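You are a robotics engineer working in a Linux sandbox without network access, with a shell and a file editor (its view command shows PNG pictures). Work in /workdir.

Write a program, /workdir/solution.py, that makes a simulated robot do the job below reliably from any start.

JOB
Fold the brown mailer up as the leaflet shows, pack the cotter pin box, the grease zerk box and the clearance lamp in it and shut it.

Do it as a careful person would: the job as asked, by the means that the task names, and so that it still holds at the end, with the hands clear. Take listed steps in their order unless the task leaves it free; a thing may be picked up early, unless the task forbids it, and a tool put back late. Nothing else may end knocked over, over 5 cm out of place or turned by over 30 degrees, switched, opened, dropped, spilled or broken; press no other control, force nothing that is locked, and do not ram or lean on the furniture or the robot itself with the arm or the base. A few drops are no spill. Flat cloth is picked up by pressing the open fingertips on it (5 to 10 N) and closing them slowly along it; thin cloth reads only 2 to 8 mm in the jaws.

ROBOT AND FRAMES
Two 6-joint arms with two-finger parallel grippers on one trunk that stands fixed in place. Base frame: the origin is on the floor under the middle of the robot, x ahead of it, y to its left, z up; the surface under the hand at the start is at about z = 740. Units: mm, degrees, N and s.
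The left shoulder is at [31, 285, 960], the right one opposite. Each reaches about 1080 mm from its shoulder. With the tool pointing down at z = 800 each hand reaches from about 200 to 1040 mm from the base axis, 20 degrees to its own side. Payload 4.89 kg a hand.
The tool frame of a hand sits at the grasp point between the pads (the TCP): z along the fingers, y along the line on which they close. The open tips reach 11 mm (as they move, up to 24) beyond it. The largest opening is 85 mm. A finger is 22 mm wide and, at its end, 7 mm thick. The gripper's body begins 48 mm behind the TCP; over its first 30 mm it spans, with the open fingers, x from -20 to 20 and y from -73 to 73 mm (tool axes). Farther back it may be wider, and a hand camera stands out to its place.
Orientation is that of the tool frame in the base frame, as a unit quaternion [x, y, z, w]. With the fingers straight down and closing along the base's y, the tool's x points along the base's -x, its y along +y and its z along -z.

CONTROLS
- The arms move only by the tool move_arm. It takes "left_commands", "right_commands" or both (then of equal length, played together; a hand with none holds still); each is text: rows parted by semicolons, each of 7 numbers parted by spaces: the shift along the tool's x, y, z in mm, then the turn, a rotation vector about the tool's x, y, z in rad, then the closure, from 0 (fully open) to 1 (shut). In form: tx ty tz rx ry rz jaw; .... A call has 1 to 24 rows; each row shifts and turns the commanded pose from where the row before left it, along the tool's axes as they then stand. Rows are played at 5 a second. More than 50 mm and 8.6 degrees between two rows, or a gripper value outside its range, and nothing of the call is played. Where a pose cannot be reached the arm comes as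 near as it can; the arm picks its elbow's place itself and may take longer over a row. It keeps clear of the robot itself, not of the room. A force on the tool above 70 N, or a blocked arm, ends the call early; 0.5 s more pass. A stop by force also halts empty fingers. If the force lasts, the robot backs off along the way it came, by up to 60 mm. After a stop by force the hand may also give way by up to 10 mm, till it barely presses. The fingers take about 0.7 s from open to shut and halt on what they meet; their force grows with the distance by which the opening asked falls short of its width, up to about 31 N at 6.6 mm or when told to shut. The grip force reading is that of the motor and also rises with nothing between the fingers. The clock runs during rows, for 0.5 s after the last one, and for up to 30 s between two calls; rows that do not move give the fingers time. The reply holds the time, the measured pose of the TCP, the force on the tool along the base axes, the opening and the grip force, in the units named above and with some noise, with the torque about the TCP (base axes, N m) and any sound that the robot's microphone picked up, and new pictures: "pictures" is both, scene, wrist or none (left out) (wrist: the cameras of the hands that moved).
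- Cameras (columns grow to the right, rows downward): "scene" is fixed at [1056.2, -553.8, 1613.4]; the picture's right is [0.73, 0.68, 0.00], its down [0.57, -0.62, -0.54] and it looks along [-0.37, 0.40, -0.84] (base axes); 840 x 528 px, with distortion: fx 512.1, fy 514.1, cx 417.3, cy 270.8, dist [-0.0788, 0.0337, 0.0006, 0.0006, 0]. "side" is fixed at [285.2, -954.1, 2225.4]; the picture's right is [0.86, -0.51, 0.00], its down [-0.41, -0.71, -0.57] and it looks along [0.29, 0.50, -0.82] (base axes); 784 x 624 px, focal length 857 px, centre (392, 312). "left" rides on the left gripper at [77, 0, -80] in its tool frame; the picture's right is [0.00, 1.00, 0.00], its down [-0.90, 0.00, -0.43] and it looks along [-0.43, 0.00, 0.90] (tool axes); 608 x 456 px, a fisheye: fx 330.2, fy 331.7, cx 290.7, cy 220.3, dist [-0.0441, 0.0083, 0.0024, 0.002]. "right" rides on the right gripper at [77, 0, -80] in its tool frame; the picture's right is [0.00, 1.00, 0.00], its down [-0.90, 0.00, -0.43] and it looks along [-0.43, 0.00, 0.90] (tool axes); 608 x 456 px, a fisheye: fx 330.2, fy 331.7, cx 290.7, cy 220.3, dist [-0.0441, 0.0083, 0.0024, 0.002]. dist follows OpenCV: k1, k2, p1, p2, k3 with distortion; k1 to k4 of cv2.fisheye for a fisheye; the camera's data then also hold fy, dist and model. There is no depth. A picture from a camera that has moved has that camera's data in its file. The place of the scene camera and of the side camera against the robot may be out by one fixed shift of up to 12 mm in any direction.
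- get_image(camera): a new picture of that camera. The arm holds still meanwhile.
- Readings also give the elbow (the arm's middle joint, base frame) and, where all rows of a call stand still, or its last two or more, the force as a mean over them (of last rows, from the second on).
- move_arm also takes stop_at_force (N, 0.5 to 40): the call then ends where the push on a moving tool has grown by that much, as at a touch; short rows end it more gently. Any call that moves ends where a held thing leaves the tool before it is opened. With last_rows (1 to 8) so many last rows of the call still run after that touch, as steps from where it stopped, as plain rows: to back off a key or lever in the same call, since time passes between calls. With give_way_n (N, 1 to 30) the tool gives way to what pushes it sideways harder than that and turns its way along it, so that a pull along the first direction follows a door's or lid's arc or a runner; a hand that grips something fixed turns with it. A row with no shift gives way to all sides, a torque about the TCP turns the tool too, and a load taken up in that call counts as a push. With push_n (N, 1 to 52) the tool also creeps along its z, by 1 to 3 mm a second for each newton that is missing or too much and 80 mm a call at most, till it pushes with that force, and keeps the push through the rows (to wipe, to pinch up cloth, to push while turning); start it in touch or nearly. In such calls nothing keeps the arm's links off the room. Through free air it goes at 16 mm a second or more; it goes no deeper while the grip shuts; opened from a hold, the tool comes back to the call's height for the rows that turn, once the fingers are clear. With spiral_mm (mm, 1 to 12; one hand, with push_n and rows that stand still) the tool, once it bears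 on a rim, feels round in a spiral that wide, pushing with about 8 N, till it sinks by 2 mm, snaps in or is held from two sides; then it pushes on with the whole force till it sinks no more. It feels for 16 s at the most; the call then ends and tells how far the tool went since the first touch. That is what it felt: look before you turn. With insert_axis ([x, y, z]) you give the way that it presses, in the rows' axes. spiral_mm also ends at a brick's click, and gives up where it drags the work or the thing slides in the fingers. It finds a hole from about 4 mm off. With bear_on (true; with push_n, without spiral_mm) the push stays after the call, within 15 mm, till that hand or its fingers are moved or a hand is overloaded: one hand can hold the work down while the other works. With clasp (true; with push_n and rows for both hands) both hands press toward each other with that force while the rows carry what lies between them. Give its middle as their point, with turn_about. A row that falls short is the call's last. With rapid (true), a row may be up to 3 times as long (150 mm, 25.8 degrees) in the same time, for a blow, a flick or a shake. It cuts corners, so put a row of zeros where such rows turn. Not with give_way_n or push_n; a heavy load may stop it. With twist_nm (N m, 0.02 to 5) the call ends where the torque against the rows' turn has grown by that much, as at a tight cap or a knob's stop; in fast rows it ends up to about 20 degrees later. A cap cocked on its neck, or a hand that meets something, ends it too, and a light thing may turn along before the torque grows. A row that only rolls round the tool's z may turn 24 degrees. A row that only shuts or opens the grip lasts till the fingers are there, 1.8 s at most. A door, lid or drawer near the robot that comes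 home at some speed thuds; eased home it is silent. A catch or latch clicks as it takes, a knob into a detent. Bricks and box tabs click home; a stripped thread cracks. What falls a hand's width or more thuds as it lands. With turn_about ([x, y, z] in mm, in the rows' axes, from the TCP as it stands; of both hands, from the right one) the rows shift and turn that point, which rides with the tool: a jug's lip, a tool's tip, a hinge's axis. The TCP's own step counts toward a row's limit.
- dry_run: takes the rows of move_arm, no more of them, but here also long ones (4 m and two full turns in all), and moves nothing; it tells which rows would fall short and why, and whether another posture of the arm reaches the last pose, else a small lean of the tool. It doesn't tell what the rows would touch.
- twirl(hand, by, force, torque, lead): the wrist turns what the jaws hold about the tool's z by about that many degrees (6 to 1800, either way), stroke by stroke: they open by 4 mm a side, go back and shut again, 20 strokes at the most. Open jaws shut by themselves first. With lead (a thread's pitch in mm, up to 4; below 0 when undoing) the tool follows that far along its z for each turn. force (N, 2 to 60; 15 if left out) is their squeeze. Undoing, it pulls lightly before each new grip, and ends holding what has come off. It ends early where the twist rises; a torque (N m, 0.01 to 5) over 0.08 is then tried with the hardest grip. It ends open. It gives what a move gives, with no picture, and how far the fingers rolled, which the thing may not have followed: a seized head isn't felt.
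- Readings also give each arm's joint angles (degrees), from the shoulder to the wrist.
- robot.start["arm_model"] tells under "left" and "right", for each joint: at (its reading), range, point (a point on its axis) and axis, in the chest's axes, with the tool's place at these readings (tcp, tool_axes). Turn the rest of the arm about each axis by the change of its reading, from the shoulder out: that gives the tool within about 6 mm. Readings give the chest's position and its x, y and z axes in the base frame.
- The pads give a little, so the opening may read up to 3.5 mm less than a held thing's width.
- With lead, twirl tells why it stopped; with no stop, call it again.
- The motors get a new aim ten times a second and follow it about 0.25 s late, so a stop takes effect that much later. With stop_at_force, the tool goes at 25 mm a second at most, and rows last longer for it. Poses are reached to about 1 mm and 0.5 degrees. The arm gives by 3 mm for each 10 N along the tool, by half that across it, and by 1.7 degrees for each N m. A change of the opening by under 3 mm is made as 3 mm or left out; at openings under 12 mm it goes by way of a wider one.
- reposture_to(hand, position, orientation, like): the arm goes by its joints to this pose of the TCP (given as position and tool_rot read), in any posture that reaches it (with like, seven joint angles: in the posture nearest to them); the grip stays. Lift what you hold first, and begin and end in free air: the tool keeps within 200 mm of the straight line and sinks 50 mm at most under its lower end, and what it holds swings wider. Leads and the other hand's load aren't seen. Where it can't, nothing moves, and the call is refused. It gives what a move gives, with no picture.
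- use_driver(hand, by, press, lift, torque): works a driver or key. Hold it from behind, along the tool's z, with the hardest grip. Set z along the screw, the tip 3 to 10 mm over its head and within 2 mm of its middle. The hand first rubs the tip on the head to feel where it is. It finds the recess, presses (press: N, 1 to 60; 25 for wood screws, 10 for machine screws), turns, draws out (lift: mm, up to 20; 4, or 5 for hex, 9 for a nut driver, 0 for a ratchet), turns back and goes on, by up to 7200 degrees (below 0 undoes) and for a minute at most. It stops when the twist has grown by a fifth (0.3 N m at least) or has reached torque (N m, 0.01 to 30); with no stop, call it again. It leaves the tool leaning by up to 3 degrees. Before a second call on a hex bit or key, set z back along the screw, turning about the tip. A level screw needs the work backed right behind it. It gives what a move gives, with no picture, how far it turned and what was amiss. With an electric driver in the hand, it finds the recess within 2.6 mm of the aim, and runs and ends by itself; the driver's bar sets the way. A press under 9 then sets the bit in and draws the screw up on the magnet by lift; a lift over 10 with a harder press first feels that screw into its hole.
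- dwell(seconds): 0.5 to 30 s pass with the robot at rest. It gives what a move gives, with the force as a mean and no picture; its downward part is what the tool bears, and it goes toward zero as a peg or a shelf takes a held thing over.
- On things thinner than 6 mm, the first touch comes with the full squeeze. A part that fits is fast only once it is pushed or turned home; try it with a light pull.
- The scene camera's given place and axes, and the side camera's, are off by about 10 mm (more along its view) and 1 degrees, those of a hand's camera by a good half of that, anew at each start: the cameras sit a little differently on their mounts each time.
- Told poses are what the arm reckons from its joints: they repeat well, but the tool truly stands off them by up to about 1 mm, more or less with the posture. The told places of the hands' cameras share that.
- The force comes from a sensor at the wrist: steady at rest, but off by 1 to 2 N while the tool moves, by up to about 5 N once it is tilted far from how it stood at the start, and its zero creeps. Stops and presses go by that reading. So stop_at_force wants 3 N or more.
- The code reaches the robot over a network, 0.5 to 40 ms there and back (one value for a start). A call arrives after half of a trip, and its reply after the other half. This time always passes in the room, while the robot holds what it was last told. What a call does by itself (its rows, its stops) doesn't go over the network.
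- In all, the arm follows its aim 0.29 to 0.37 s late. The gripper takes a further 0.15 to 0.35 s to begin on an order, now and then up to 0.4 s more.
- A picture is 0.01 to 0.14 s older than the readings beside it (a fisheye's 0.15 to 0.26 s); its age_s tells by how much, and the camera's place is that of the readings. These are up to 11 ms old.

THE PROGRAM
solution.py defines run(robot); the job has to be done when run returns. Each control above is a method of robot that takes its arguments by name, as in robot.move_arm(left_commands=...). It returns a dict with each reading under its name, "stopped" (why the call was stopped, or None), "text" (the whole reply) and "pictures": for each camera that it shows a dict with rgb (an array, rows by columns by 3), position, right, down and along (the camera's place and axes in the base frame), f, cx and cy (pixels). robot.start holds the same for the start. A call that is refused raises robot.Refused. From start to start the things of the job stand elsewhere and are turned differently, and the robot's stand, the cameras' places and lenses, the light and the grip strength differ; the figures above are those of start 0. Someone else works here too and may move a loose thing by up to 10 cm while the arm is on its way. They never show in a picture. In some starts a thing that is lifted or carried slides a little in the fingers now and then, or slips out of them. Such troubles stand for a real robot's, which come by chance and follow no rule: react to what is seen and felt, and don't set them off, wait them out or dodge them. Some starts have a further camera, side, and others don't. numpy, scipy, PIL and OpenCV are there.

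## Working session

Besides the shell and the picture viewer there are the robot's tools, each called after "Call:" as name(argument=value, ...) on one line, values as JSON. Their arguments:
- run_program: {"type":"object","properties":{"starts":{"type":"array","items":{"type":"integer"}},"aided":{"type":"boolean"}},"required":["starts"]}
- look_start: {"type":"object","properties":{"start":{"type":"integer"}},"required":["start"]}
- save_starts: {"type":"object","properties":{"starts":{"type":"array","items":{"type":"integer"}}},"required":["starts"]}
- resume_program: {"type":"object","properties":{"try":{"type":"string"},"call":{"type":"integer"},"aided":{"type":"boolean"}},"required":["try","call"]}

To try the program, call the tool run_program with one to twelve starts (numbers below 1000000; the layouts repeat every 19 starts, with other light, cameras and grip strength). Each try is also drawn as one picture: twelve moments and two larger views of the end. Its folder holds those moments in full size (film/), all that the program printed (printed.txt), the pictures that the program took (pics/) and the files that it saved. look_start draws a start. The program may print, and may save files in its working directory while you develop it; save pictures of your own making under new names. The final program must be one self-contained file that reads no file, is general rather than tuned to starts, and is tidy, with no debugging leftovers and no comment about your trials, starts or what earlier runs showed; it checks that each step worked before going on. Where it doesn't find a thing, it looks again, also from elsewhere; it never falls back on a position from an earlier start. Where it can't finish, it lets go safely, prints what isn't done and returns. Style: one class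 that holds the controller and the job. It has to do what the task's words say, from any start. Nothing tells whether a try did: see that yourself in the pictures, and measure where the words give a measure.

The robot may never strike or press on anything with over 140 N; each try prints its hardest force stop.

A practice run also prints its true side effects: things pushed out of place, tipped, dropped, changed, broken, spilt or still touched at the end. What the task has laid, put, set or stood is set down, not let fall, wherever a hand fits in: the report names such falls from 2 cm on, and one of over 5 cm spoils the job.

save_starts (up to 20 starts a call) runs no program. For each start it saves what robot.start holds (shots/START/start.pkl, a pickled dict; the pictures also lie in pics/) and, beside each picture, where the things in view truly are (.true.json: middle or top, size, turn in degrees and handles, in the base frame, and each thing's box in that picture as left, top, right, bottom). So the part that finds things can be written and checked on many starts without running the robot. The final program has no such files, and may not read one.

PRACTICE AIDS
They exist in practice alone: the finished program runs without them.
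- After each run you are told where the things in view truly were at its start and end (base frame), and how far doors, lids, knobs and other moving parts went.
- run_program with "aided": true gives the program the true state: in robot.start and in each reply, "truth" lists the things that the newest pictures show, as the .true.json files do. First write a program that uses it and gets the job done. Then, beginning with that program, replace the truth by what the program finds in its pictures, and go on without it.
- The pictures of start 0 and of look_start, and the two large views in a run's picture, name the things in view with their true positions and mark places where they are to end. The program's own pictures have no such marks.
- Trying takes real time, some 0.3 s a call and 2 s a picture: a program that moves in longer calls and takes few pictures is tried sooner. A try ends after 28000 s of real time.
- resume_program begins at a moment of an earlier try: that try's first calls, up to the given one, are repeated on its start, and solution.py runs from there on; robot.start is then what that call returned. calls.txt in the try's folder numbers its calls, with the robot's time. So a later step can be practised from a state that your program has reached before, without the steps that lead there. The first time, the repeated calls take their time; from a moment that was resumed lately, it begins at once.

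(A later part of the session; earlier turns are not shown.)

```bash
cd /workdir; cat src/c_job.py
```

```text
class MailerJob:
    """Drives the two arms and takes the mailer through the steps of its leaflet."""

    def __init__(self, robot):
        self.robot = robot
        self.reply = robot.start
        self.aim = {}                                   # each hand's commanded pose
        self.mount = {s: np.zeros(6) for s in HAND}     # error of each hand camera's mount
        self.colour = {}                                # the table as each camera sees it
        self.edge = self.leaflet = None                 # x of the table's edge, of the leaflet
        self.pose = self.goal = None                    # the mailer's x, y and yaw
        self.folds = {}                                 # each panel's angle
        self.things = {}                                # each thing's x, y and yaw
        self.carrier = None                             # the hand that holds a thing
        self.clicked = False                            # whether tabs were heard to go home
        for s in HAND:
            self.sync(s, self.read(s, 'grip_width'))

    # Motion

    def read(self, s, what):
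        return self.reply[f'{HAND[s]}_{what}']

    def measured(self, s):
        return A(self.read(s, 'position')), Rotation.from_quat(self.read(s, 'tool_rot')).as_matrix()

    def sync(self, s, opening=None):
        self.aim[s] = (*self.measured(s), self.aim[s][2] if opening is None else opening)

    def here(self, s):
        """A hand's commanded pose in the mailer frame."""
        M, origin = place(self.pose)
        return M.T @ (self.aim[s][0] - origin), M.T @ self.aim[s][1], self.aim[s][2]

    def reaches(self, s, pose):
        model = self.robot.start['arm_model'][HAND[s]]
        shoulder = A(self.robot.start['chest position']) + model['point'][0]
        arm = pose[0] - 242 * pose[1][:, 2] - shoulder
        heading = np.arctan2(arm[1], arm[0]) - s * np.arcsin(134 / max(np.hypot(*arm[:2]), 134))
        across = A([-np.sin(heading), np.cos(heading), 0])
        arm += 100 * unit(np.cross(across, pose[1][:, 2])) - s * 134 * across
        return np.linalg.norm(arm) < REACH

    def rows(self, s, path):
        text = []
        for (p, R, _), (q, Q, opening) in zip([self.aim[s]] + path, path):
            row = (*R.T @ (q - p), *Rotation.from_matrix(R.T @ Q).as_rotvec(),
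                   np.clip(1 - opening / 85, 0, 1))
            text.append(' '.join(f'{number:.5f}' for number in row))
        return '; '.join(text)

    def play(self, paths, **options):
        """Play each hand's list of poses. Returns whether the call ended early."""
        for s, path in paths.items():
            if not all(self.reaches(s, pose) for pose in path):
                raise RuntimeError(f'a place is out of reach of the {HAND[s]} hand')
        restarts = 0
        while any(paths.values()):
            paths = {s: line(self.aim[s], path[0], 48, 8.4) + path[1:] for s, path in paths.items()}
            count = max(map(len, paths.values()))
            paths = {s: path + path[-1:] * (count - len(path)) for s, path in paths.items()}
            self.reply = self.robot.move_arm(**options, **{
                f'{HAND[s]}_commands': self.rows(s, path[:24]) for s, path in paths.items()})
            self.clicked |= bool(re.search('heard:.*click', self.reply['text']))
            stopped = self.reply['stopped']
            row = re.search(r'row (\d+)', stopped or '')
            done = int(row[1]) if row else min(count, 24)
            for s, path in paths.items():
                self.aim[s] = path[done - 1]
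                position, R = self.measured(s)
                lost = (np.linalg.norm(position - self.aim[s][0]) > 30
                        or np.trace(R.T @ self.aim[s][1]) < 1 + 2 * cos(12))
                if stopped or lost or 'push_n' in options:
                    self.sync(s)
                if lost and not stopped:
                    raise RuntimeError(f'the {HAND[s]} arm does not follow its orders')
            if stopped and 'left the tool' in stopped and not self.carrier and restarts < 8:
                restarts += 1       # card that springs off a finger reads as a lost load
                done = min(done, count - 1)
            elif stopped and ('left the tool' in stopped or 'force on the tool changed' in stopped):
                return True
            elif stopped:
                raise RuntimeError(f'the arm was {stopped}')
            paths = {s: path[done:] for s, path in paths.items()}
        return False

    def move(self, ways, step=40, **options):
        """Move hands through their lists of base frame poses, on straight lines."""
        return self.play({
            s: [pose for leg in zip([self.aim[s], *way], way) for pose in line(*leg, step)]
            for s, way in ways.items()}, **options)

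    def go(self, s, *way, **options):
        """Move a hand through poses of the mailer frame."""
        return self.move({s: [placed(self.pose, pose) for pose in way]}, **options)

    def sweep(self, s, pose_at, start, end, step=6, rest=2):
        """Move a hand along a curve of poses of the mailer frame."""
        count = int(np.ceil(abs(end - start) / step))
        values = [*np.linspace(start, end, count + 1)[1:]] + [end] * rest
        self.play({s: [placed(self.pose, pose_at(value)) for value in values]})

    def grip(self, s, opening):
        self.play({s: [opened(self.aim[s], opening)] * 3})
        return self.read(s, 'grip_width')

    def wait(self, seconds):
        self.reply = self.robot.dwell(seconds=seconds)

    def hold_down(self, s, u, v, R, force):
        """Press the blank on the table and keep pressing."""
        self.go(s, tip((u, v, 55), R), tip((u, v, 20), R))
        if not self.go(s, tip((u, v, -5), R), step=2, stop_at_force=6):
            raise RuntimeError('the finger finds nothing to hold down')
        self.play({s: [self.aim[s]] * 6}, push_n=force, bear_on=True,
                  insert_axis=list(-self.aim[s][1].T @ UP))

    def let_up(self, s):
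        self.go(s, shift(self.here(s), 0, 0, 45), step=15)
        self.wait(0.5)
        self.sync(s)

    def park(self, *sides, frame=None, v=-45, low=False):
        """Bring hands, each beside the mailer, to where their cameras see all of it."""
        frame = self.pose if frame is None else frame
        u, w, lean = (230, 130, 55) if low else (215, 255, 25)
        self.move({s: [placed(frame, tip((s * u, v, w), leaning(s * lean, (v + 45) / 4)))]
                   for s in sides})

    # Seeing

    def look(self, *sides):
        self.wait(0.5)
        shots = []
        for s in sides:
            self.sync(s)
            shot = make_shot(self.robot.get_image(camera=HAND[s])['pictures'][HAND[s]])
            shot.update(side=s, fix=self.mount[s])
            if s not in self.colour:
                self.colour[s] = table_colour(shot)
            tint(shot, *self.colour[s])
            shots.append(shot)
        return shots

    def overview(self, x=690, y=240):
        """Pictures of the whole table, from high up."""
        self.move({s: [shift(self.aim[s], 0, 0, max(TABLE + 300 - self.aim[s][0][2], 0)),
                       (A([x, -s * y, TABLE + 450]), wrist(5, 0, 0), 0)] for s in HAND})
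        return self.look(*HAND)

    def fit_mailer(self, shots, free=(), mounts=(), rough=False):
        """Fit the mailer's pose and the angles of the free panels; tell whether it matches."""
        folds = dict(self.folds)
        for name in free:
            folds[name] = scan_fold(shots, self.pose, folds, name)

        def model(x):
            return mailer_solids(x, {**folds, **dict(zip(free, x[3:]))})
        start = A([*self.pose, *(folds[name] for name in free)])
        x, _, share = fit_outline(shots, model, start, [30, 30, 10] + [8] * len(free), 'warm',
                                  (22, 14, 8, 4, 3, 2)[0 if rough else 1:], mounts)
        if share > 0.5:
            self.pose = x[:3]
            self.folds.update(zip(free, x[3:]))
        return share > 0.5

    def locate(self, shots, free=(), mounts=()):
        """Find the mailer where it was, near that, or (while it is flat) anywhere on the table."""
        before, searches = self.pose, []
        if before is not None:
            if self.fit_mailer(shots, free, mounts, rough=not self.folds):
                return True
            searches.append((before, before[2] + np.arange(-42, 43, 6)))
        grid = table_grid(MAP_X, MAP_Y)
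        card = largest_blob((table_map(shots, 'card') > 0.4) & (grid[..., 0] > 500)
                            & (np.abs(grid[..., 1]) < 600))
        if card.any() and not self.folds:
            searches.append((grid[card].mean(0), np.arange(-270, 90, 6)))
        for centre, yaws in searches:
            self.pose = search_mailer(shots, self.folds, around(centre, 120, 12), yaws)
            if self.fit_mailer(shots, free, mounts, rough=True):
                return True
        self.pose = before
        return False

    def inspect(self, *sides, free=(), **where):
        """Look at the mailer with these hands, from a second place if need be."""
        self.park(*sides, **where)
        if self.locate(self.look(*sides), free):
            return
        self.move({s: [shift(self.aim[s], -40, -s * 40, 90)] for s in sides})
        self.expect(self.locate(self.look(*sides), free), 'the mailer does not look as it should')

    @staticmethod
    def expect(holds, otherwise):
        if not holds:
            raise RuntimeError(otherwise)

    def persist(self, action, least):
        """Repeat an action, which ends with a look, till each panel shows its least angle."""
        for _ in range(3):
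            action()
            short = [name for name, angle in least.items() if self.folds[name] < angle]
            if not short:
                return
        name = short[0] if isinstance(short[0], str) else f'{HAND[short[0][1]]} {short[0][0]}'
        raise RuntimeError(f'the {name} panel does not stay folded')

    def survey(self):
        """Find the blank, the table's edge and the things. Returns the map of free places."""
        for x, y in ((690, 240), (620, 330), (740, 170)):
            shots = self.overview(x, y)
            if not self.locate(shots, mounts=tuple(HAND)):
                continue
            self.edge = find_near_edge(shots, 0)
            self.things = {name: find_thing(shots, name, (750, 0), 720) for name in THINGS}
            if self.edge and all(pose is not None for pose in self.things.values()):
                break
        else:
            raise RuntimeError('the blank, the table edge or a thing to pack is not in sight')
        solids = [thing_solid(*thing) for thing in self.things.items()]
        free = grow(footprint(solids + mailer_solids(self.pose, {})), 24)
        free = ~grow(~grow(free | (table_map(shots, 'bare') > 0.45), 8), 8)
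        x, y = np.meshgrid(MAP_X, MAP_Y, indexing='ij')
        taken = grow(~grow(free, 12), 12) & (x > self.edge + 330) & (np.abs(y) < 330)
        self.leaflet = x[taken].min(initial=MAP_X[-1])
        right, left = (find_side_edge(shots, self.edge, s) for s in (RIGHT, LEFT))
        return free & (x > self.edge + 25) & (y > 10 - right) & (y < left - 10)

    def calibrate(self):
        """Find how the hand cameras truly sit, from views of the flat blank."""
        self.park(*HAND)
        shots = self.look(*HAND)
        target = A([*moved(self.pose, (0, 60)), TABLE])
        for s in HAND:
            self.go(-s, tip((-s * 340, -45, 270), leaning(-25 * s, 0)))
            for angles, distance in (((-8, 4 * s, 75 * s), 400), ((0, 18 * s, 0), 320),
                                     ((-10, -5 * s, -75 * s), 380)):
                self.move({s: [aimed(target, wrist(*angles), distance)]})
                shots += self.look(s)
            self.park(s)
        if not self.locate(shots, mounts=tuple(HAND)):
            raise RuntimeError('the blank does not look as it should')
        self.edge = find_near_edge(shots, self.pose[1]) or self.edge

    # Picking and placing

    def grasp_pose(self, name, pose, lift=0, tilt=0):
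        """The hand's pose on a thing: across its width, leaning clear of the upright lid.

        With tilt, the thing stands on one of its lower edges.
        """
        width = THINGS[name][1]
        p, R, _ = tip((0, 0, 7 if BERTHS[name][1] else 5), leaning(0, -12), width)
        Q, edge = turn((0, -1, 0), tilt), A([-np.sign(tilt) * width / 2, 0, 0])
        return placed((*pose[:2], pose[2] - 90), (edge + Q @ (p - edge) + lift * UP, Q @ R, width))

    def spot(self, s, name, radius, lift=0):
        """Look for a thing near its last place. Returns how far off it is, or None."""
        old = self.things[name]
        new = find_thing(self.look(s), name, old, radius, lift)
        if new is None:
            return None
        yaw = old[2] + wrap(new[2] - old[2], 180)
        self.things[name] = A([*new[:2], yaw if abs(yaw) < 115 else new[2]])
        return np.linalg.norm(new[:2] - old[:2]) + 0.5 * abs(self.things[name][2] - old[2])

    def pick(self, s, name, lift=0):
        """Take a thing that lies lift above the table; follow it if it is moved meanwhile."""
        width = THINGS[name][1]

        def above(height):
            return opened(self.grasp_pose(name, self.things[name], lift + height), width + 26)
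        for _ in range(8):
            self.move({s: [above(85)]})
            off = self.spot(s, name, 170, lift)
            if off is None:
                self.move({s: [shift(above(270), -60, 0, 0)]})
                if self.spot(s, name, 330, lift) is None:
                    break
            if off is None or off > 20:
                continue
            self.move({s: [above(45)]})
            if not self.move({s: [above(0)]}, step=5, stop_at_force=6):
                off = self.spot(s, name, 90, lift)
                if off is not None and off < 12:
                    self.move({s: [above(0)]})
                    held = self.grip(s, width - 4.5)
                    if abs(held - width + 2) < 3.5 and self.read(s, 'finger_force') > 4:
                        self.carrier = s
                        return
                    self.grip(s, width + 26)
            self.move({s: [shift(self.aim[s], 0, 0, 60)]})
        raise RuntimeError(f'the {name} cannot be picked up')

    def carry(self, name, *way):
        """Move the held thing through base frame poses. Returns whether it is still held."""
        s = self.carrier
        slipped = self.move({s: [opened(pose, self.aim[s][2]) for pose in way]}, step=30)
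        if slipped or self.read(s, 'finger_force') < 2.5:
            self.carrier = None
        return self.carrier is not None

    def lower(self, name, pose, lift=0, tilt=0):
        """Lower the held thing till it rests. Returns how far above lift that is."""
        s = self.carrier
        end = opened(self.grasp_pose(name, pose, lift - 3, tilt), self.aim[s][2])
        self.move({s: [end]}, step=2, stop_at_force=3)
        self.things[name] = A(pose, float)
        return self.aim[s][0][2] - end[0][2] - 3

    def release(self, name):
        s, self.carrier = self.carrier, None
        self.grip(s, THINGS[name][1] + (5 if BERTHS[name][1] else 2.5))
        self.move({s: [shift(self.aim[s], 0, 0, 30)]})

    # Laying the blank square at the table's edge

    def next_stop(self, pose, goal):
        """Where one stroke is to take the blank: it turns only where it has room to."""
        middle, end = moved(pose, MIDDLE), moved(goal, MIDDLE)
        angle = wrap(goal[2] - pose[2])
        if abs(angle) > 25:
            end[0] = np.clip(self.leaflet - 295, end[0] - 40, end[0])
            angle = 0 if middle[0] - end[0] > 25 else np.clip(angle, -36, 36)
        way = end - middle
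        way *= min(1, 170 / (np.linalg.norm(way) + 1e-9))
        yaw = pose[2] + angle
        return A([*moved((*middle + way, yaw), -MIDDLE), yaw])

    def between(self, start, end, part):
        """The blank's pose part of the way through a stroke."""
        middle = (1 - part) * moved(start, MIDDLE) + part * moved(end, MIDDLE)
        yaw = start[2] + part * (end[2] - start[2])
        return A([*moved((*middle, yaw), -MIDDLE), yaw])

    def room_needed(self, goal):
        """Map of where the blank sweeps on its way to goal, and where the hands will work."""
        poses = [self.pose]
        for _ in range(8):
            end = self.next_stop(poses[-1], goal)
            poses += [self.between(poses[-1], end, part) for part in (0.25, 0.5, 0.75, 1)]
        lanes = [block(goal, (-305, 305), (-45, -5)), block(goal, (0, 160), (160, 290)),
                 block(goal, (-255, 255), (-20, 160), corner=50)]
        return grow(footprint([solid for pose in poses for solid in mailer_solids(pose, {})]
                              + lanes), 14)

    def in_the_way(self, room):
        return [name for name, pose in self.things.items()
                if (room & (footprint([thing_solid(name, pose)]) > 0)).any()]

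    def make_room(self):
        """Choose where to fold the mailer, and put things that lie in the way aside."""
        free = self.survey()
        goals = [A([self.edge + SETBACK, y, -90]) for y in range(-70, 51, 20)]
        goal = min(goals, key=lambda goal: abs(goal[1] - self.pose[1])
                   + 300 * len(self.in_the_way(self.room_needed(goal))))
        for _ in range(4):
            goal[0] = self.edge + SETBACK
            room = self.room_needed(goal)
            names = self.in_the_way(room)
            if not names:
                return goal
            for name in names:
                s = RIGHT if self.things[name][1] < goal[1] else LEFT
                self.put_aside(name, free & ~room, s)
            free = self.survey()
        raise RuntimeError('there is no room to fold the mailer')

    def put_aside(self, name, free, s):
        others = [thing_solid(*thing) for thing in self.things.items() if thing[0] != name]
        places = table_grid(MAP_X, MAP_Y)[~grow(~free | grow(footprint(others), 25), 58)][:, :2]
        places = places[(places[:, 0] < 850) & (-s * places[:, 1] > 150)]
        if len(places) == 0:
            raise RuntimeError(f'there is no place to put the {name} aside')
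        pose = (*places[np.argmin(np.linalg.norm(places - self.things[name][:2], axis=1))], 0)
        self.move({-s: [(A([600, s * 330, TABLE + 400]), HOME, 0)]})
        self.pick(s, name)
        if self.carry(name, shift(self.aim[s], 0, 0, 19), self.grasp_pose(name, pose, 19)):
            self.lower(name, pose)
            self.release(name)
        self.move({s: [shift(self.aim[s], 0, 0, 100)]})

    def drag(self, end):
        """Slide the blank to a pose with a finger of each hand pressed on it."""
        middles = moved(end, MIDDLE) - moved(self.pose, MIDDLE)
        angle = end[2] - self.pose[2]
        count = int(max(np.linalg.norm(middles) / 18, abs(angle) / 3.5, 4))
        poses = [self.between(self.pose, end, part) for part in np.linspace(0, 1.1, count + 1)]
        tracks = [A([moved(pose, spot) for pose in poses]) for spot in DRAG_SPOTS]
        tracks = [track for track in tracks if track[:, 0].min() > self.edge + 25]
        pairs = [(right, left) for right in tracks for left in tracks
                 if (left[:, 1] - right[:, 1]).min() > 170 and max(*left[:, 0], *right[:, 0]) < 920
                 and right[:, 1].max() < 120 and left[:, 1].min() > -120]
        if not pairs:
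            raise RuntimeError('the fingers find no two places to slide the blank by')
        pair = max(pairs, key=lambda pair: np.linalg.norm(pair[0][0] - pair[1][0]) - np.linalg.norm(
            (pair[0][0] + pair[1][0]) / 2 - moved(self.pose, MIDDLE)))
        twists = [turn(UP, pose[2] - self.pose[2] - angle / 2) @ HOME for pose in poses]
        paths = {s: [tip(A([*point, TABLE + CARD - 3]), R) for point, R in zip(track, twists)]
                 for s, track in zip((RIGHT, LEFT), pair)}
        self.move({s: [shift(path[0], 0, 0, 60), shift(path[0], 0, 0, 10)]
                   for s, path in paths.items()})
        self.play({s: line(self.aim[s], path[0], 3.5) + path + path[-1:]
                   for s, path in paths.items()})
        self.move({s: [shift(self.aim[s], 0, 0, 50)] for s in HAND})

    def slide_to(self, goal):
        for _ in range(16):
            off = np.abs([*(self.pose - goal)[:2], wrap(self.pose[2] - goal[2])])
            if (off < (6, 25, 2.5)).all():
                self.pose[2] = wrap(self.pose[2])
                return
            end = self.next_stop(self.pose, goal)
            way = moved(end, MIDDLE) - moved(self.pose, MIDDLE)
            end[:2] += 2.5 * way / max(np.linalg.norm(way), 5)      # the fingers flex
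            self.drag(end)
            self.pose = end
            self.inspect(*HAND, frame=goal)
        raise RuntimeError('the blank does not slide into place')

    def lay_out(self):
        """Bring the blank square to the robot, its front wall jutting over the table's edge."""
        self.goal = self.make_room()
        self.slide_to(self.goal)
        self.calibrate()
        self.goal[0] = self.edge + SETBACK
```

```bash
cd /workdir; cat src/a_geo.py src/b_vis.py
```

```text
"""Fold a roll-end mailer from its flat blank, pack three small things in it and shut it.

Mailer frame: origin on the table under the middle of the mailer's floor, u to the robot's
right, v toward the lid, w up. A side s is +1 (right) or -1 (left) and names a hand, too.
"""
import re

import cv2
import numpy as np
from scipy.spatial.transform import Rotation

A = np.array
ramp = np.interp
RIGHT, LEFT = 1, -1
HAND = {RIGHT: 'right', LEFT: 'left'}
TABLE = 740.0
CARD = 3.0
UP = A([0., 0., 1.])
HOME = np.diag([-1., 1., -1.])      # tool pointing down, its camera toward the robot
CAMERA = A([77., 0., -80.])         # hand camera in the tool frame
SHUT_TIP = A([(sx * x, sy * y, z) for x, y, z in ((9, 6, 0), (11, 7, -4), (10, 12, -6))
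              for sx in (1, -1) for sy in (1, -1)], float)

REACH = 811                         # shoulder to first wrist joint
SETBACK = 83                        # table's edge to the mailer's middle; the front wall juts out
WORK_WIDTH = 440                    # the job needs this much table to either side of the robot
MIDDLE = A([0., 65.])               # middle of the flat blank
DRAG_SPOTS = [(s * u, v) for s in HAND
              for u, v in ((215, 0), (140, 0), (60, -100), (118, 90), (110, 190), (50, 270))]

# Things to pack: length, width and height; the u of their place, and their tilt on the way in.
THINGS = {'cotter pin box': (75, 48, 17), 'grease zerk box': (70, 44, 17),
          'clearance lamp': (70, 30, 16)}
BERTHS = {'cotter pin box': (-52, -24), 'grease zerk box': (54, 24), 'clearance lamp': (2, 0)}

# Shutting the lid: angles of lid and tuck flap, and how far down the flap the finger bears.
CURL = A([(0, 50, 45), (3, 68, 45), (8, 80, 46), (15, 87, 48), (30, 92, 50), (42, 108, 51),
          (48, 117, 51), (54, 118, 51), (60, 112, 44), (68, 103, 28), (76, 97, 10)], float)


def both_halves(half):
    return half + [(-u, v) for u, v in reversed(half)]


# Panels of the flat blank: parent, a point of the crease, its axis, outline.
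PANELS = {
    'floor': (None, None, None, both_halves([(98.2, -56.5), (98.2, 56.5)])),
    'front': ('floor', (0, -56.5), (-1, 0, 0), both_halves([(94.8, -129.5), (94.8, -56.5)])),
    'back': ('floor', (0, 56.5), (1, 0, 0), both_halves([(94.8, 56.5), (94.8, 129.5)])),
    'lid': ('back', (0, 129.5), (1, 0, 0), both_halves([(86.8, 129.5), (86.8, 239)])),
    'flap': ('lid', (0, 239), (1, 0, 0),
             both_halves([(82, 239), (82, 284), (78, 296), (71, 302), (59, 305.3)])),
}
EAR = [(94.8, 58.5), (144, 59.5), (146.3, 66), (146.3, 110.6), (121.5, 125.3), (94.8, 127)]
SIDE_PANELS = {
    'front ear': ('front', 94.8, [(u, -v) for u, v in EAR]),
    'back ear': ('back', 94.8, EAR),
    'outer': ('floor', 98.2, [(98.2, -57), (171.3, -57), (171.3, 57), (98.2, 57)]),
    'rim': ('outer', 171.3, [(171.3, -53), (178.1, -53), (178.1, 53), (171.3, 53)]),
    'inner': ('rim', 178.1, [(178.1, -53), (248.5, -50), (250, -20), (250, 20), (248.5, 50),
                             (178.1, 53)]),
    'wing': ('lid', 86.8, [(86.8, 130.5), (109, 138), (122, 147), (150, 178), (149.5, 208.5),
                           (86.8, 232)]),
}
PANELS.update({
    (name, s): ((parent, s) if parent in SIDE_PANELS else parent, (s * crease, 0), (0, -s, 0),
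                [(s * u, v) for u, v in outline])
    for name, (parent, crease, outline) in SIDE_PANELS.items() for s in HAND})


def sin(deg):
    return np.sin(np.radians(deg))


def cos(deg):
    return np.cos(np.radians(deg))


def unit(v):
    return A(v, float) / np.linalg.norm(v)


def wrap(deg, period=360):
    return (deg + period / 2) % period - period / 2


def turn(axis, deg):
    return cv2.Rodrigues(unit(axis) * np.radians(deg))[0]


def panel_frame(name, folds):
    """Rotation and shift that take a panel from the flat blank to its folded place."""
    parent, point, axis, _ = PANELS[name]
    if parent is None:
        return np.eye(3), np.zeros(3)
    R, t = panel_frame(parent, folds)
    Q, p = turn(axis, folds.get(name, 0)), A([*point, CARD / 2])
    return R @ Q, t + R @ (p - Q @ p)


def outer_face(name, folds, u, v):
    """A point on a panel's printed face, and that face's normal."""
    R, t = panel_frame(name, folds)
    return t + R @ A([u, v, 0.]), -R[:, 2]


def place(pose):
    """Rotation and origin of a frame that lies on the table at (x, y, yaw)."""
    return turn(UP, pose[2]), A([pose[0], pose[1], TABLE])


def mailer_solids(pose, folds):
    """Each panel as its lower and upper outline, in the base frame."""
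    M, origin = place(pose)
    solids = []
    for name, (_, _, _, outline) in PANELS.items():
        R, t = panel_frame(name, folds)
        faces = A([[(u, v, w) for u, v in outline] for w in (0, CARD)])
        solids.append((faces @ R.T + t) @ M.T + origin)
    return solids


def block(pose, u, v, w=(0, 0), corner=0):
    """A prism with these ranges in the frame at pose, its corners cut back by corner."""
    outline = [(u[0] + corner, v[0]), (u[1] - corner, v[0]), (u[1], v[0] + corner),
               (u[1], v[1] - corner), (u[1] - corner, v[1]), (u[0] + corner, v[1]),
               (u[0], v[1] - corner), (u[0], v[0] + corner)]
    M, origin = place(pose)
    return A([[(*point, h) for point in outline[::1 if corner else 2]] for h in w]) @ M.T + origin


def thing_solid(name, pose, lift=0):
    """The coloured part of a thing at (x, y, yaw); at yaw 0 its length runs along x."""
    length, width, height = THINGS[name]
    if name != 'clearance lamp':
        return block(pose, (-length / 2, length / 2), (-width / 2, width / 2),
                     (lift, lift + height))
    arc = np.arange(-90, 91, 30)
    lens = []
    for straight, radius, w in ((20, 14, 5.5), (16, 12.5, height)):
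        end = np.column_stack([straight + radius * cos(arc), radius * sin(arc), 0 * arc + lift + w])
        lens.append(np.vstack([end, end * (-1, -1, 1)]))
    M, origin = place(pose)
    return A(lens) @ M.T + origin


def moved(pose, point):
    """A point (u, v) of the frame at pose, as (x, y)."""
    return A(pose[:2]) + turn(UP, pose[2])[:2, :2] @ point


# A hand's pose is a tuple: position of the TCP, rotation of the tool, opening.

def tool(z, x):
    z = unit(z)
    x = unit(x - z * (z @ x))
    return np.column_stack([x, np.cross(z, x), z])


def leaning(du=0, dv=0, x=(0, -1, 0)):
    """A tool that points down, its body leaning by du degrees toward +u and dv toward +v."""
    return tool(-A([sin(du) / cos(du), sin(dv) / cos(dv), 1]), x)


def pointing(body):
    """A tool whose body lies this way from its tip, with the camera on top."""
    return tool(-A(body), UP)


def wrist(pitch, side, twist):
    return Rotation.from_euler('YXZ', (pitch, side, twist), degrees=True).as_matrix() @ HOME


def wrist_angles(R):
    return Rotation.from_matrix(R @ HOME).as_euler('YXZ', degrees=True)


def finger_length(opening):
    """How far the fingertips reach beyond the TCP."""
    return np.sqrt(57.5 ** 2 - (opening / 2 - 5.7) ** 2) - 33.2


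def tip(point, R, opening=0):
    """The pose that has the middle of the fingertips at a point."""
    return point - R[:, 2] * finger_length(opening), R, opening


def touch(point, normal, R, gap=0):
    """The pose in which the shut fingers rest against a face."""
    return tip(point + normal * (gap - (SHUT_TIP @ R.T @ normal).min()), R)


def shift(pose, *by):
    return pose[0] + by, pose[1], pose[2]


def backed(pose, mm):
    return shift(pose, *(-mm * pose[1][:, 2]))


def opened(pose, opening):
    return pose[0], pose[1], opening


def placed(frame, pose):
    """A pose given in the frame at (x, y, yaw), in the base frame."""
    M, origin = place(frame)
    return origin + M @ pose[0], M @ pose[1], pose[2]


def aimed(target, R, distance):
    """The pose from which the hand camera sees a point clear of the fingers."""
    return target - R @ (CAMERA + distance * A([-0.2, 0, 0.98])), R, 0


def line(start, end, step=40, angle=8):
    """Poses from start (left out) to end; the wrist's three angles change evenly."""
    first, last = wrist_angles(start[1]), wrist_angles(end[1])
    count = max(1, int(np.ceil(np.linalg.norm(end[0] - start[0]) / step)))
    while True:
        part = np.linspace(0, 1, count + 1)[:, None]
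        turns = Rotation.from_euler('YXZ', first + part * (last - first), degrees=True)
        if np.degrees((turns[:-1].inv() * turns[1:]).magnitude()).max() <= angle:
            points = start[0] + part * (end[0] - start[0])
            return [(p, Q @ HOME, end[2]) for p, Q in zip(points[1:], turns[1:].as_matrix())]
        count += 1


def project(shot, points, fix=None):
    """Pixels of base frame points; fix corrects the camera's mount (mm, degrees)."""
    fix = shot['fix'] if fix is None else fix
    axes = shot['axes'] @ cv2.Rodrigues(np.radians(fix[3:]))[0]
    q = (points - shot['position'] - shot['axes'] @ fix[:3]) @ axes
    r = np.hypot(q[..., 0], q[..., 1]) + 1e-9
    t = np.arctan2(r, q[..., 2])
    k = shot['dist']
    g = t * (1 + t ** 2 * (k[0] + t ** 2 * (k[1] + t ** 2 * (k[2] + t ** 2 * k[3])))) / r
    return q[..., :2] * g[..., None] * shot['focal'] + shot['centre']


def sample(image, pixels, outside=0):
    flat = pixels.reshape(-1, pixels.shape[-2], 2).astype(np.float32)
    out = cv2.remap(image, flat, None, cv2.INTER_LINEAR, borderValue=[outside] * 4)
    return out.reshape(pixels.shape[:-1] + image.shape[2:])


def table_grid(xs, ys, height=0):
    x, y = np.meshgrid(xs, ys, indexing='ij')
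    return np.stack([x, y, np.full(x.shape, TABLE + height)], -1)


def make_shot(picture):
    """A hand camera's picture, with its colours as log red/green and log blue/green."""
    rgb = cv2.GaussianBlur(picture['rgb'].astype(np.float32), (0, 0), 0.8)
    log = np.log(rgb + 6)
    return {'position': A(picture['position'], float), 'dist': picture['dist'],
            'axes': np.column_stack([picture[k] for k in ('right', 'down', 'along')]),
            'focal': A([picture['f'], picture['fy']]), 'centre': A([picture['cx'], picture['cy']]),
            'hue': log[..., [0, 2]] - log[..., 1:2], 'light': rgb.max(-1),
            'burnt': rgb.min(-1) > 250, 'fix': np.zeros(6)}


def table_colour(shot):
    """Hue and brightness of the table: the cooler part of what lies before the robot."""
    pixels = project(shot, table_grid(np.arange(600, 880, 5.), np.arange(-500, 500, 5.)))
    hue, light = sample(shot['hue'], pixels).reshape(-1, 2), sample(shot['light'], pixels).ravel()
    lit = light > 0.5 * np.median(light[light > 0])
    warmth = hue[:, 0] - hue[:, 1]
    low, high = np.percentile(warmth[lit], (12, 40))
    bare = lit & (warmth >= low) & (warmth <= high)
    return np.median(hue[bare], 0), np.median(light[bare])


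def tint(shot, hue, light):
    """Add maps of what each pixel may be, judged against the table's colour."""
    red, blue = np.moveaxis(shot['hue'] - hue, -1, 0)
    shot['warm'] = np.minimum(red - blue, 1)
    strength = {'cotter pin box': np.minimum(blue, blue - red),
                'grease zerk box': np.minimum(-red, -1.5 * blue),
                'clearance lamp': (np.minimum(red - blue, 2.2 * red) - 0.65) / 1.5}
    _, glare = cv2.connectedComponents((shot['light'] > max(1.25 * light, 235)).astype(np.uint8))
    on_lens = np.setdiff1d(glare[strength['clearance lamp'] > 0.1], 0)
    strength['clearance lamp'][np.isin(glare, on_lens)] = 0.3
    seen = shot['light'] > 0.4 * light
    for name in THINGS:
        shot[name] = np.clip(strength[name], 0, 0.3)
        seen |= (shot[name] > 0.2) & (shot['light'] > 0.25 * light)
    rows, cols = np.indices(seen.shape)
    seen &= np.hypot(rows - shot['centre'][1], cols - shot['centre'][0]) < 345
    seen = cv2.erode(seen.astype(np.uint8), np.ones((3, 3))) > 0
    card = (red > 0.07) & (blue < -0.07) & (red - blue > 0.27) & (red - blue < 1.1)
    for key, mask in (('seen', seen), ('card', card), ('bare', np.hypot(red, blue) < 0.09)):
        shot[key] = (mask & seen).astype(np.float32)


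def rim_points(solids, counts):
    """Points along the outlines of prisms; counts gives their number for each side."""
    out = []
    for solid, count in zip(solids, counts):
        side = np.repeat(np.arange(len(count)), count)
        part = np.concatenate([(np.arange(n) + 0.5) / n for n in count])[:, None]
        way = np.roll(solid, -1, 1) - solid
        out.append((solid[:, side] + part * way[:, side]).reshape(-1, 3))
    return np.vstack(out)


def silhouette(shot, solids, zoom=3):
    """Mask of the picture that the prisms cover, zoom times finer than the picture."""
    mask = np.zeros(A(shot['seen'].shape) * zoom, np.uint8)
    part = np.arange(8)[:, None] / 8
    for solid in solids:
        ring = solid[:, :, None] + part * (np.roll(solid, -1, 1) - solid)[:, :, None]
        low, top = np.round(((project(shot, ring.reshape(2, -1, 3)) + 0.5) * zoom - 0.5) * 16)
        walls = np.stack([low, np.roll(low, -1, 0), np.roll(top, -1, 0), top], 1)
        for polygon in (low, top, *walls):
            cv2.fillPoly(mask, [polygon.astype(np.int32)], 1, shift=4)
    return mask


def find_edges(shot, solids, counts, reach, key):
    """Match the prisms' silhouette with steps in the map shot[key], up to reach pixels off.

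    Returns which rim points were matched, their normals, the matches and how many were tried.
    """
    points = rim_points(solids, counts)
    pixels = project(shot, points)
    ahead = rim_points([s + 0.01 * (np.roll(s, -1, 1) - s) for s in solids], counts)
    along = project(shot, ahead) - pixels
    normal = along[:, ::-1] * (1, -1) / (np.linalg.norm(along, axis=1, keepdims=True) + 1e-9)
    mask = silhouette(shot, solids).astype(np.float32)

    def covered(offset):
        return sample(mask, (pixels + offset * normal + 0.5) * 3 - 0.5) > 0.5
    normal = normal * np.where(covered(1), -1, 1)[:, None]
    which = np.flatnonzero(covered(-1) & covered(-3) & ~covered(0.7) & ~covered(2) & ~covered(4))
    if len(which) == 0:
        return which, normal[which], pixels[which], 0
    steps = np.arange(-reach - 2, reach + 2.01, 0.5)
    lines = pixels[which, None] + steps[:, None] * normal[which, None]
    seen = sample(shot['seen'] if key == 'warm' else np.ones_like(shot['seen']), lines) > 0.99
    value = sample(shot[key], lines)
    drop = (value[:, :-4] - value[:, 4:]) * (seen[:, :-4] & seen[:, 4:])
    best = np.argmax((drop * (1 - 0.4 * np.abs(steps[2:-2]) / (reach + 1)))[:, 2:-2], 1) + 2
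    near = np.take_along_axis(drop, best[:, None] + np.arange(-2, 3), 1)
    weight = np.maximum(near - 0.5 * near[:, 2:3], 0) + 1e-9
    offset = steps[2:-2][best] + weight @ np.arange(-1, 1.1, 0.5) / weight.sum(1)
    good = near[:, 2] > 0.06
    tried = np.sum(good | seen[:, np.abs(steps) <= 3].all(1))
    which = which[good]
    return which, normal[which], pixels[which] + offset[good, None] * normal[which], tried


def fit_outline(shots, model, start, spread, key='warm', reaches=(14, 8, 4, 3, 2), mounts=(),
                slack=1.5):
    """Fit the numbers of model(numbers), which gives prisms, to its outline in the shots.

    spread tells how far each number may be off. The mounts of the hands named in mounts are
    fitted, too. Returns the numbers, their doubt, and the share of the outline that matches.
    """
    n = len(start)
    prior = np.concatenate([start, [0], np.zeros(6 * len(mounts))])
    spread = np.concatenate([spread, [1], np.tile([5, 5, 5, 0.7, 0.7, 0.7], len(mounts))])
    x = prior.copy()
    counts = [np.ceil(np.linalg.norm(np.roll(s[0], -1, 0) - s[0], axis=1) / 4).astype(int)
              for s in model(start)]

    def misses(x, matches):
        points = rim_points(model(x[:n]), counts)
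        fixes = {s: x[n + 1 + 6 * i:n + 7 + 6 * i] for i, s in enumerate(mounts)}
        return np.concatenate([
            ((project(shot, points[which], fixes.get(shot['side'])) - found) * normal).sum(1)
            + x[n] for shot, (which, normal, found, _) in zip(shots, matches)])
    for reach in reaches:
        matches = [find_edges(shot, model(x[:n]), counts, reach, key) for shot in shots]
        miss = misses(x, matches)
        slope = np.column_stack([misses(x + 0.1 * e, matches) - miss for e in np.eye(len(x))]) * 10
        step = np.zeros(len(x))
        for scale in (reach / 2, reach / 4, reach / 4):
            weight = 0.25 / (1 + ((miss + slope @ step) / scale) ** 2) ** 2
            stiffness = slope.T * weight @ slope + np.diag(spread ** -2.0)
            step = np.linalg.solve(stiffness, (prior - x) / spread ** 2 - slope.T @ (weight * miss))
        x += step
        for shot in shots:
            if shot['side'] in mounts:
                at = n + 1 + 6 * mounts.index(shot['side'])
                shot['fix'][:] = x[at:at + 6]
    tried = sum(match[3] for match in matches)
    share = np.sum(np.abs(miss + slope @ step) < slack) / max(tried, 20)
    return x[:n], np.sqrt(np.diag(np.linalg.inv(stiffness)))[:n], share


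MAP_STEP = 4.0
MAP_X, MAP_Y = np.arange(250, 1250, MAP_STEP), np.arange(-800, 800, MAP_STEP)


def table_map(shots, key, height=0):
    """Share of the shots that show key at each place of the table; -1 where none sees it."""
    grid = table_grid(MAP_X, MAP_Y, height)
    pixels = [project(shot, grid) for shot in shots]
    seen = sum(sample(shot['seen'], p) for shot, p in zip(shots, pixels))
    hits = sum(sample(shot[key], p) for shot, p in zip(shots, pixels))
    return np.where(seen > 0.5, hits / np.maximum(seen, 0.5), -1).astype(np.float32)


def footprint(solids, corner=(MAP_X[0], MAP_Y[0]), shape=(len(MAP_X), len(MAP_Y))):
    mask = np.zeros(shape, np.uint8)
    for solid in solids:
        cells = ((solid.reshape(-1, 3)[:, :2] - corner) / MAP_STEP)[:, ::-1]
        cv2.fillConvexPoly(mask, cv2.convexHull(np.round(cells * 16).astype(np.int32)), 1, shift=4)
    return mask


def grow(mask, mm):
    return cv2.distanceTransform((mask == 0).astype(np.uint8), cv2.DIST_L2, 5) * MAP_STEP <= mm


def largest_blob(mask):
    _, labels, stats, _ = cv2.connectedComponentsWithStats(mask.astype(np.uint8))
    return labels == 1 + np.argmax(stats[1:, 4]) if len(stats) > 1 else labels < 0


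def search_mailer(shots, folds, centres, yaws):
    """Of the poses with these centres and yaws, the one whose panels best cover card."""
    points = np.vstack([solid[1] for solid in mailer_solids((0, 0, 0), folds)])
    fields = []
    for shot in shots:
        away = cv2.distanceTransform((shot['card'] == 0).astype(np.uint8), cv2.DIST_L2, 3)
        fields.append(np.minimum(away, np.where(shot['seen'] > 0, 25, 8)).astype(np.float32))
    shifts = np.column_stack([centres, np.zeros(len(centres))])[:, None]
    cost = A([sum(sample(field, project(shot, points @ turn(UP, yaw).T + shifts), 8).mean(1)
                  for shot, field in zip(shots, fields)) for yaw in yaws])
    i, j = np.unravel_index(np.argmin(cost), cost.shape)
    return A([*centres[j], yaws[i]])


def scan_fold(shots, pose, folds, name):
    """The angle of one panel at which the mailer's shape best covers card."""
    def agreement(angle):
        solids = mailer_solids(pose, {**folds, name: angle})
        return sum(np.sum(silhouette(shot, solids, 1) * (2 * shot['card'] - shot['seen']))
                   for shot in shots) - 6 * abs(angle - folds.get(name, 0))
    return max([folds.get(name, 0), *range(-10, 111, 10)], key=agreement)


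def around(centre, radius, step):
    """A square grid of places round (x, y)."""
    steps = np.arange(-radius, radius + 1, step)
    return table_grid(centre[0] + steps, centre[1] + steps)[..., :2].reshape(-1, 2)


def find_colour_step(shots, grid, least):
    """The middle of the grid's row at which the colour changes most; None if by too little."""
    steps = []
    for shot in shots:
        colour = np.dstack([shot['hue'], 0.5 * np.log(shot['light'] + 6)])
        colour[shot['burnt']] = np.nan
        colour = sample(colour, project(shot, grid), np.nan)
        steps.append(np.linalg.norm(colour[6:] - colour[:-6], axis=-1))
    steps = np.ma.masked_invalid(np.hstack(steps))
    step = np.ma.median(steps, 1).filled(0) * (steps.count(1) > 30)
    if step.max() < least:
        return None
    near = np.abs(np.arange(len(step)) - np.argmax(step)) < 9
    return np.average(grid[3:-3].mean(1), 0, near * np.maximum(step - step.max() / 2, 0))


def find_near_edge(shots, y):
    """The x of the table's near edge, as it shows to both sides of y; or None."""
    ys = y + np.concatenate([np.arange(-420, -160, 5), np.arange(160, 420, 5)])
    point = find_colour_step(shots, table_grid(np.arange(400, 700.), ys), 0.018)
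    return None if point is None else point[0]


def find_side_edge(shots, near_edge, s):
    """How far the table surely reaches to one side of the robot."""
    ys = -s * np.arange(WORK_WIDTH, 780.)
    grid = table_grid(near_edge + np.arange(20, 340, 4), ys).swapaxes(0, 1)
    point = find_colour_step([shot for shot in shots if shot['side'] == s], grid, 0.03)
    return WORK_WIDTH if point is None else abs(point[1])


def find_thing(shots, name, centre, radius, lift=0):
    """(x, y, yaw) of a thing that lies within radius of centre, or None."""
    length, width, height = THINGS[name]
    steps = np.arange(-radius, radius, 2.)
    grid = table_grid(centre[0] + steps, centre[1] + steps, lift + height - 5)
    pixels = [project(shot, grid) for shot in shots]
    colour, ground, seen = (
        sum(sample(pick(shot), p) for shot, p in zip(shots, pixels)) for pick in (
            lambda shot: shot['seen'] * (shot[name] > 0.1),
            lambda shot: shot['bare'] + shot['card'], lambda shot: shot['seen']))
    mask = cv2.morphologyEx((colour > 0.4 * np.maximum(seen, 1)).astype(np.uint8),
                            cv2.MORPH_CLOSE, np.ones((15, 15)))
    count, labels, stats, _ = cv2.connectedComponentsWithStats(mask)
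    best = (0.35, None)
    for label in range(1, count):
        if not 0.25 < 4 * stats[label, 4] / (length * width) < 3:
            continue
        blob = (labels == label).astype(np.uint8)
        ring = cv2.dilate(blob, np.ones((25, 25))) > cv2.dilate(blob, np.ones((13, 13)))
        if not lift and ground[ring].sum() < 0.4 * seen[ring].sum():
            continue
        middle, _, yaw = cv2.minAreaRect(grid[blob > 0][:, :2].astype(np.float32))
        zoom = max(1, 330 / np.linalg.norm(shots[0]['position'] - (*middle, TABLE + lift)))
        for start in ((*middle, yaw), (*middle, yaw + 90)):
            pose, _, share = fit_outline(shots, lambda x: [thing_solid(name, x, lift)], A(start),
                                         (10, 10, 15), name, np.ceil(zoom * A([10, 6, 4, 3])),
                                         slack=2.2 * zoom)
            if share > best[0]:
                best = (share, A([*pose[:2], wrap(pose[2], 180)]))
    return best[1]
```

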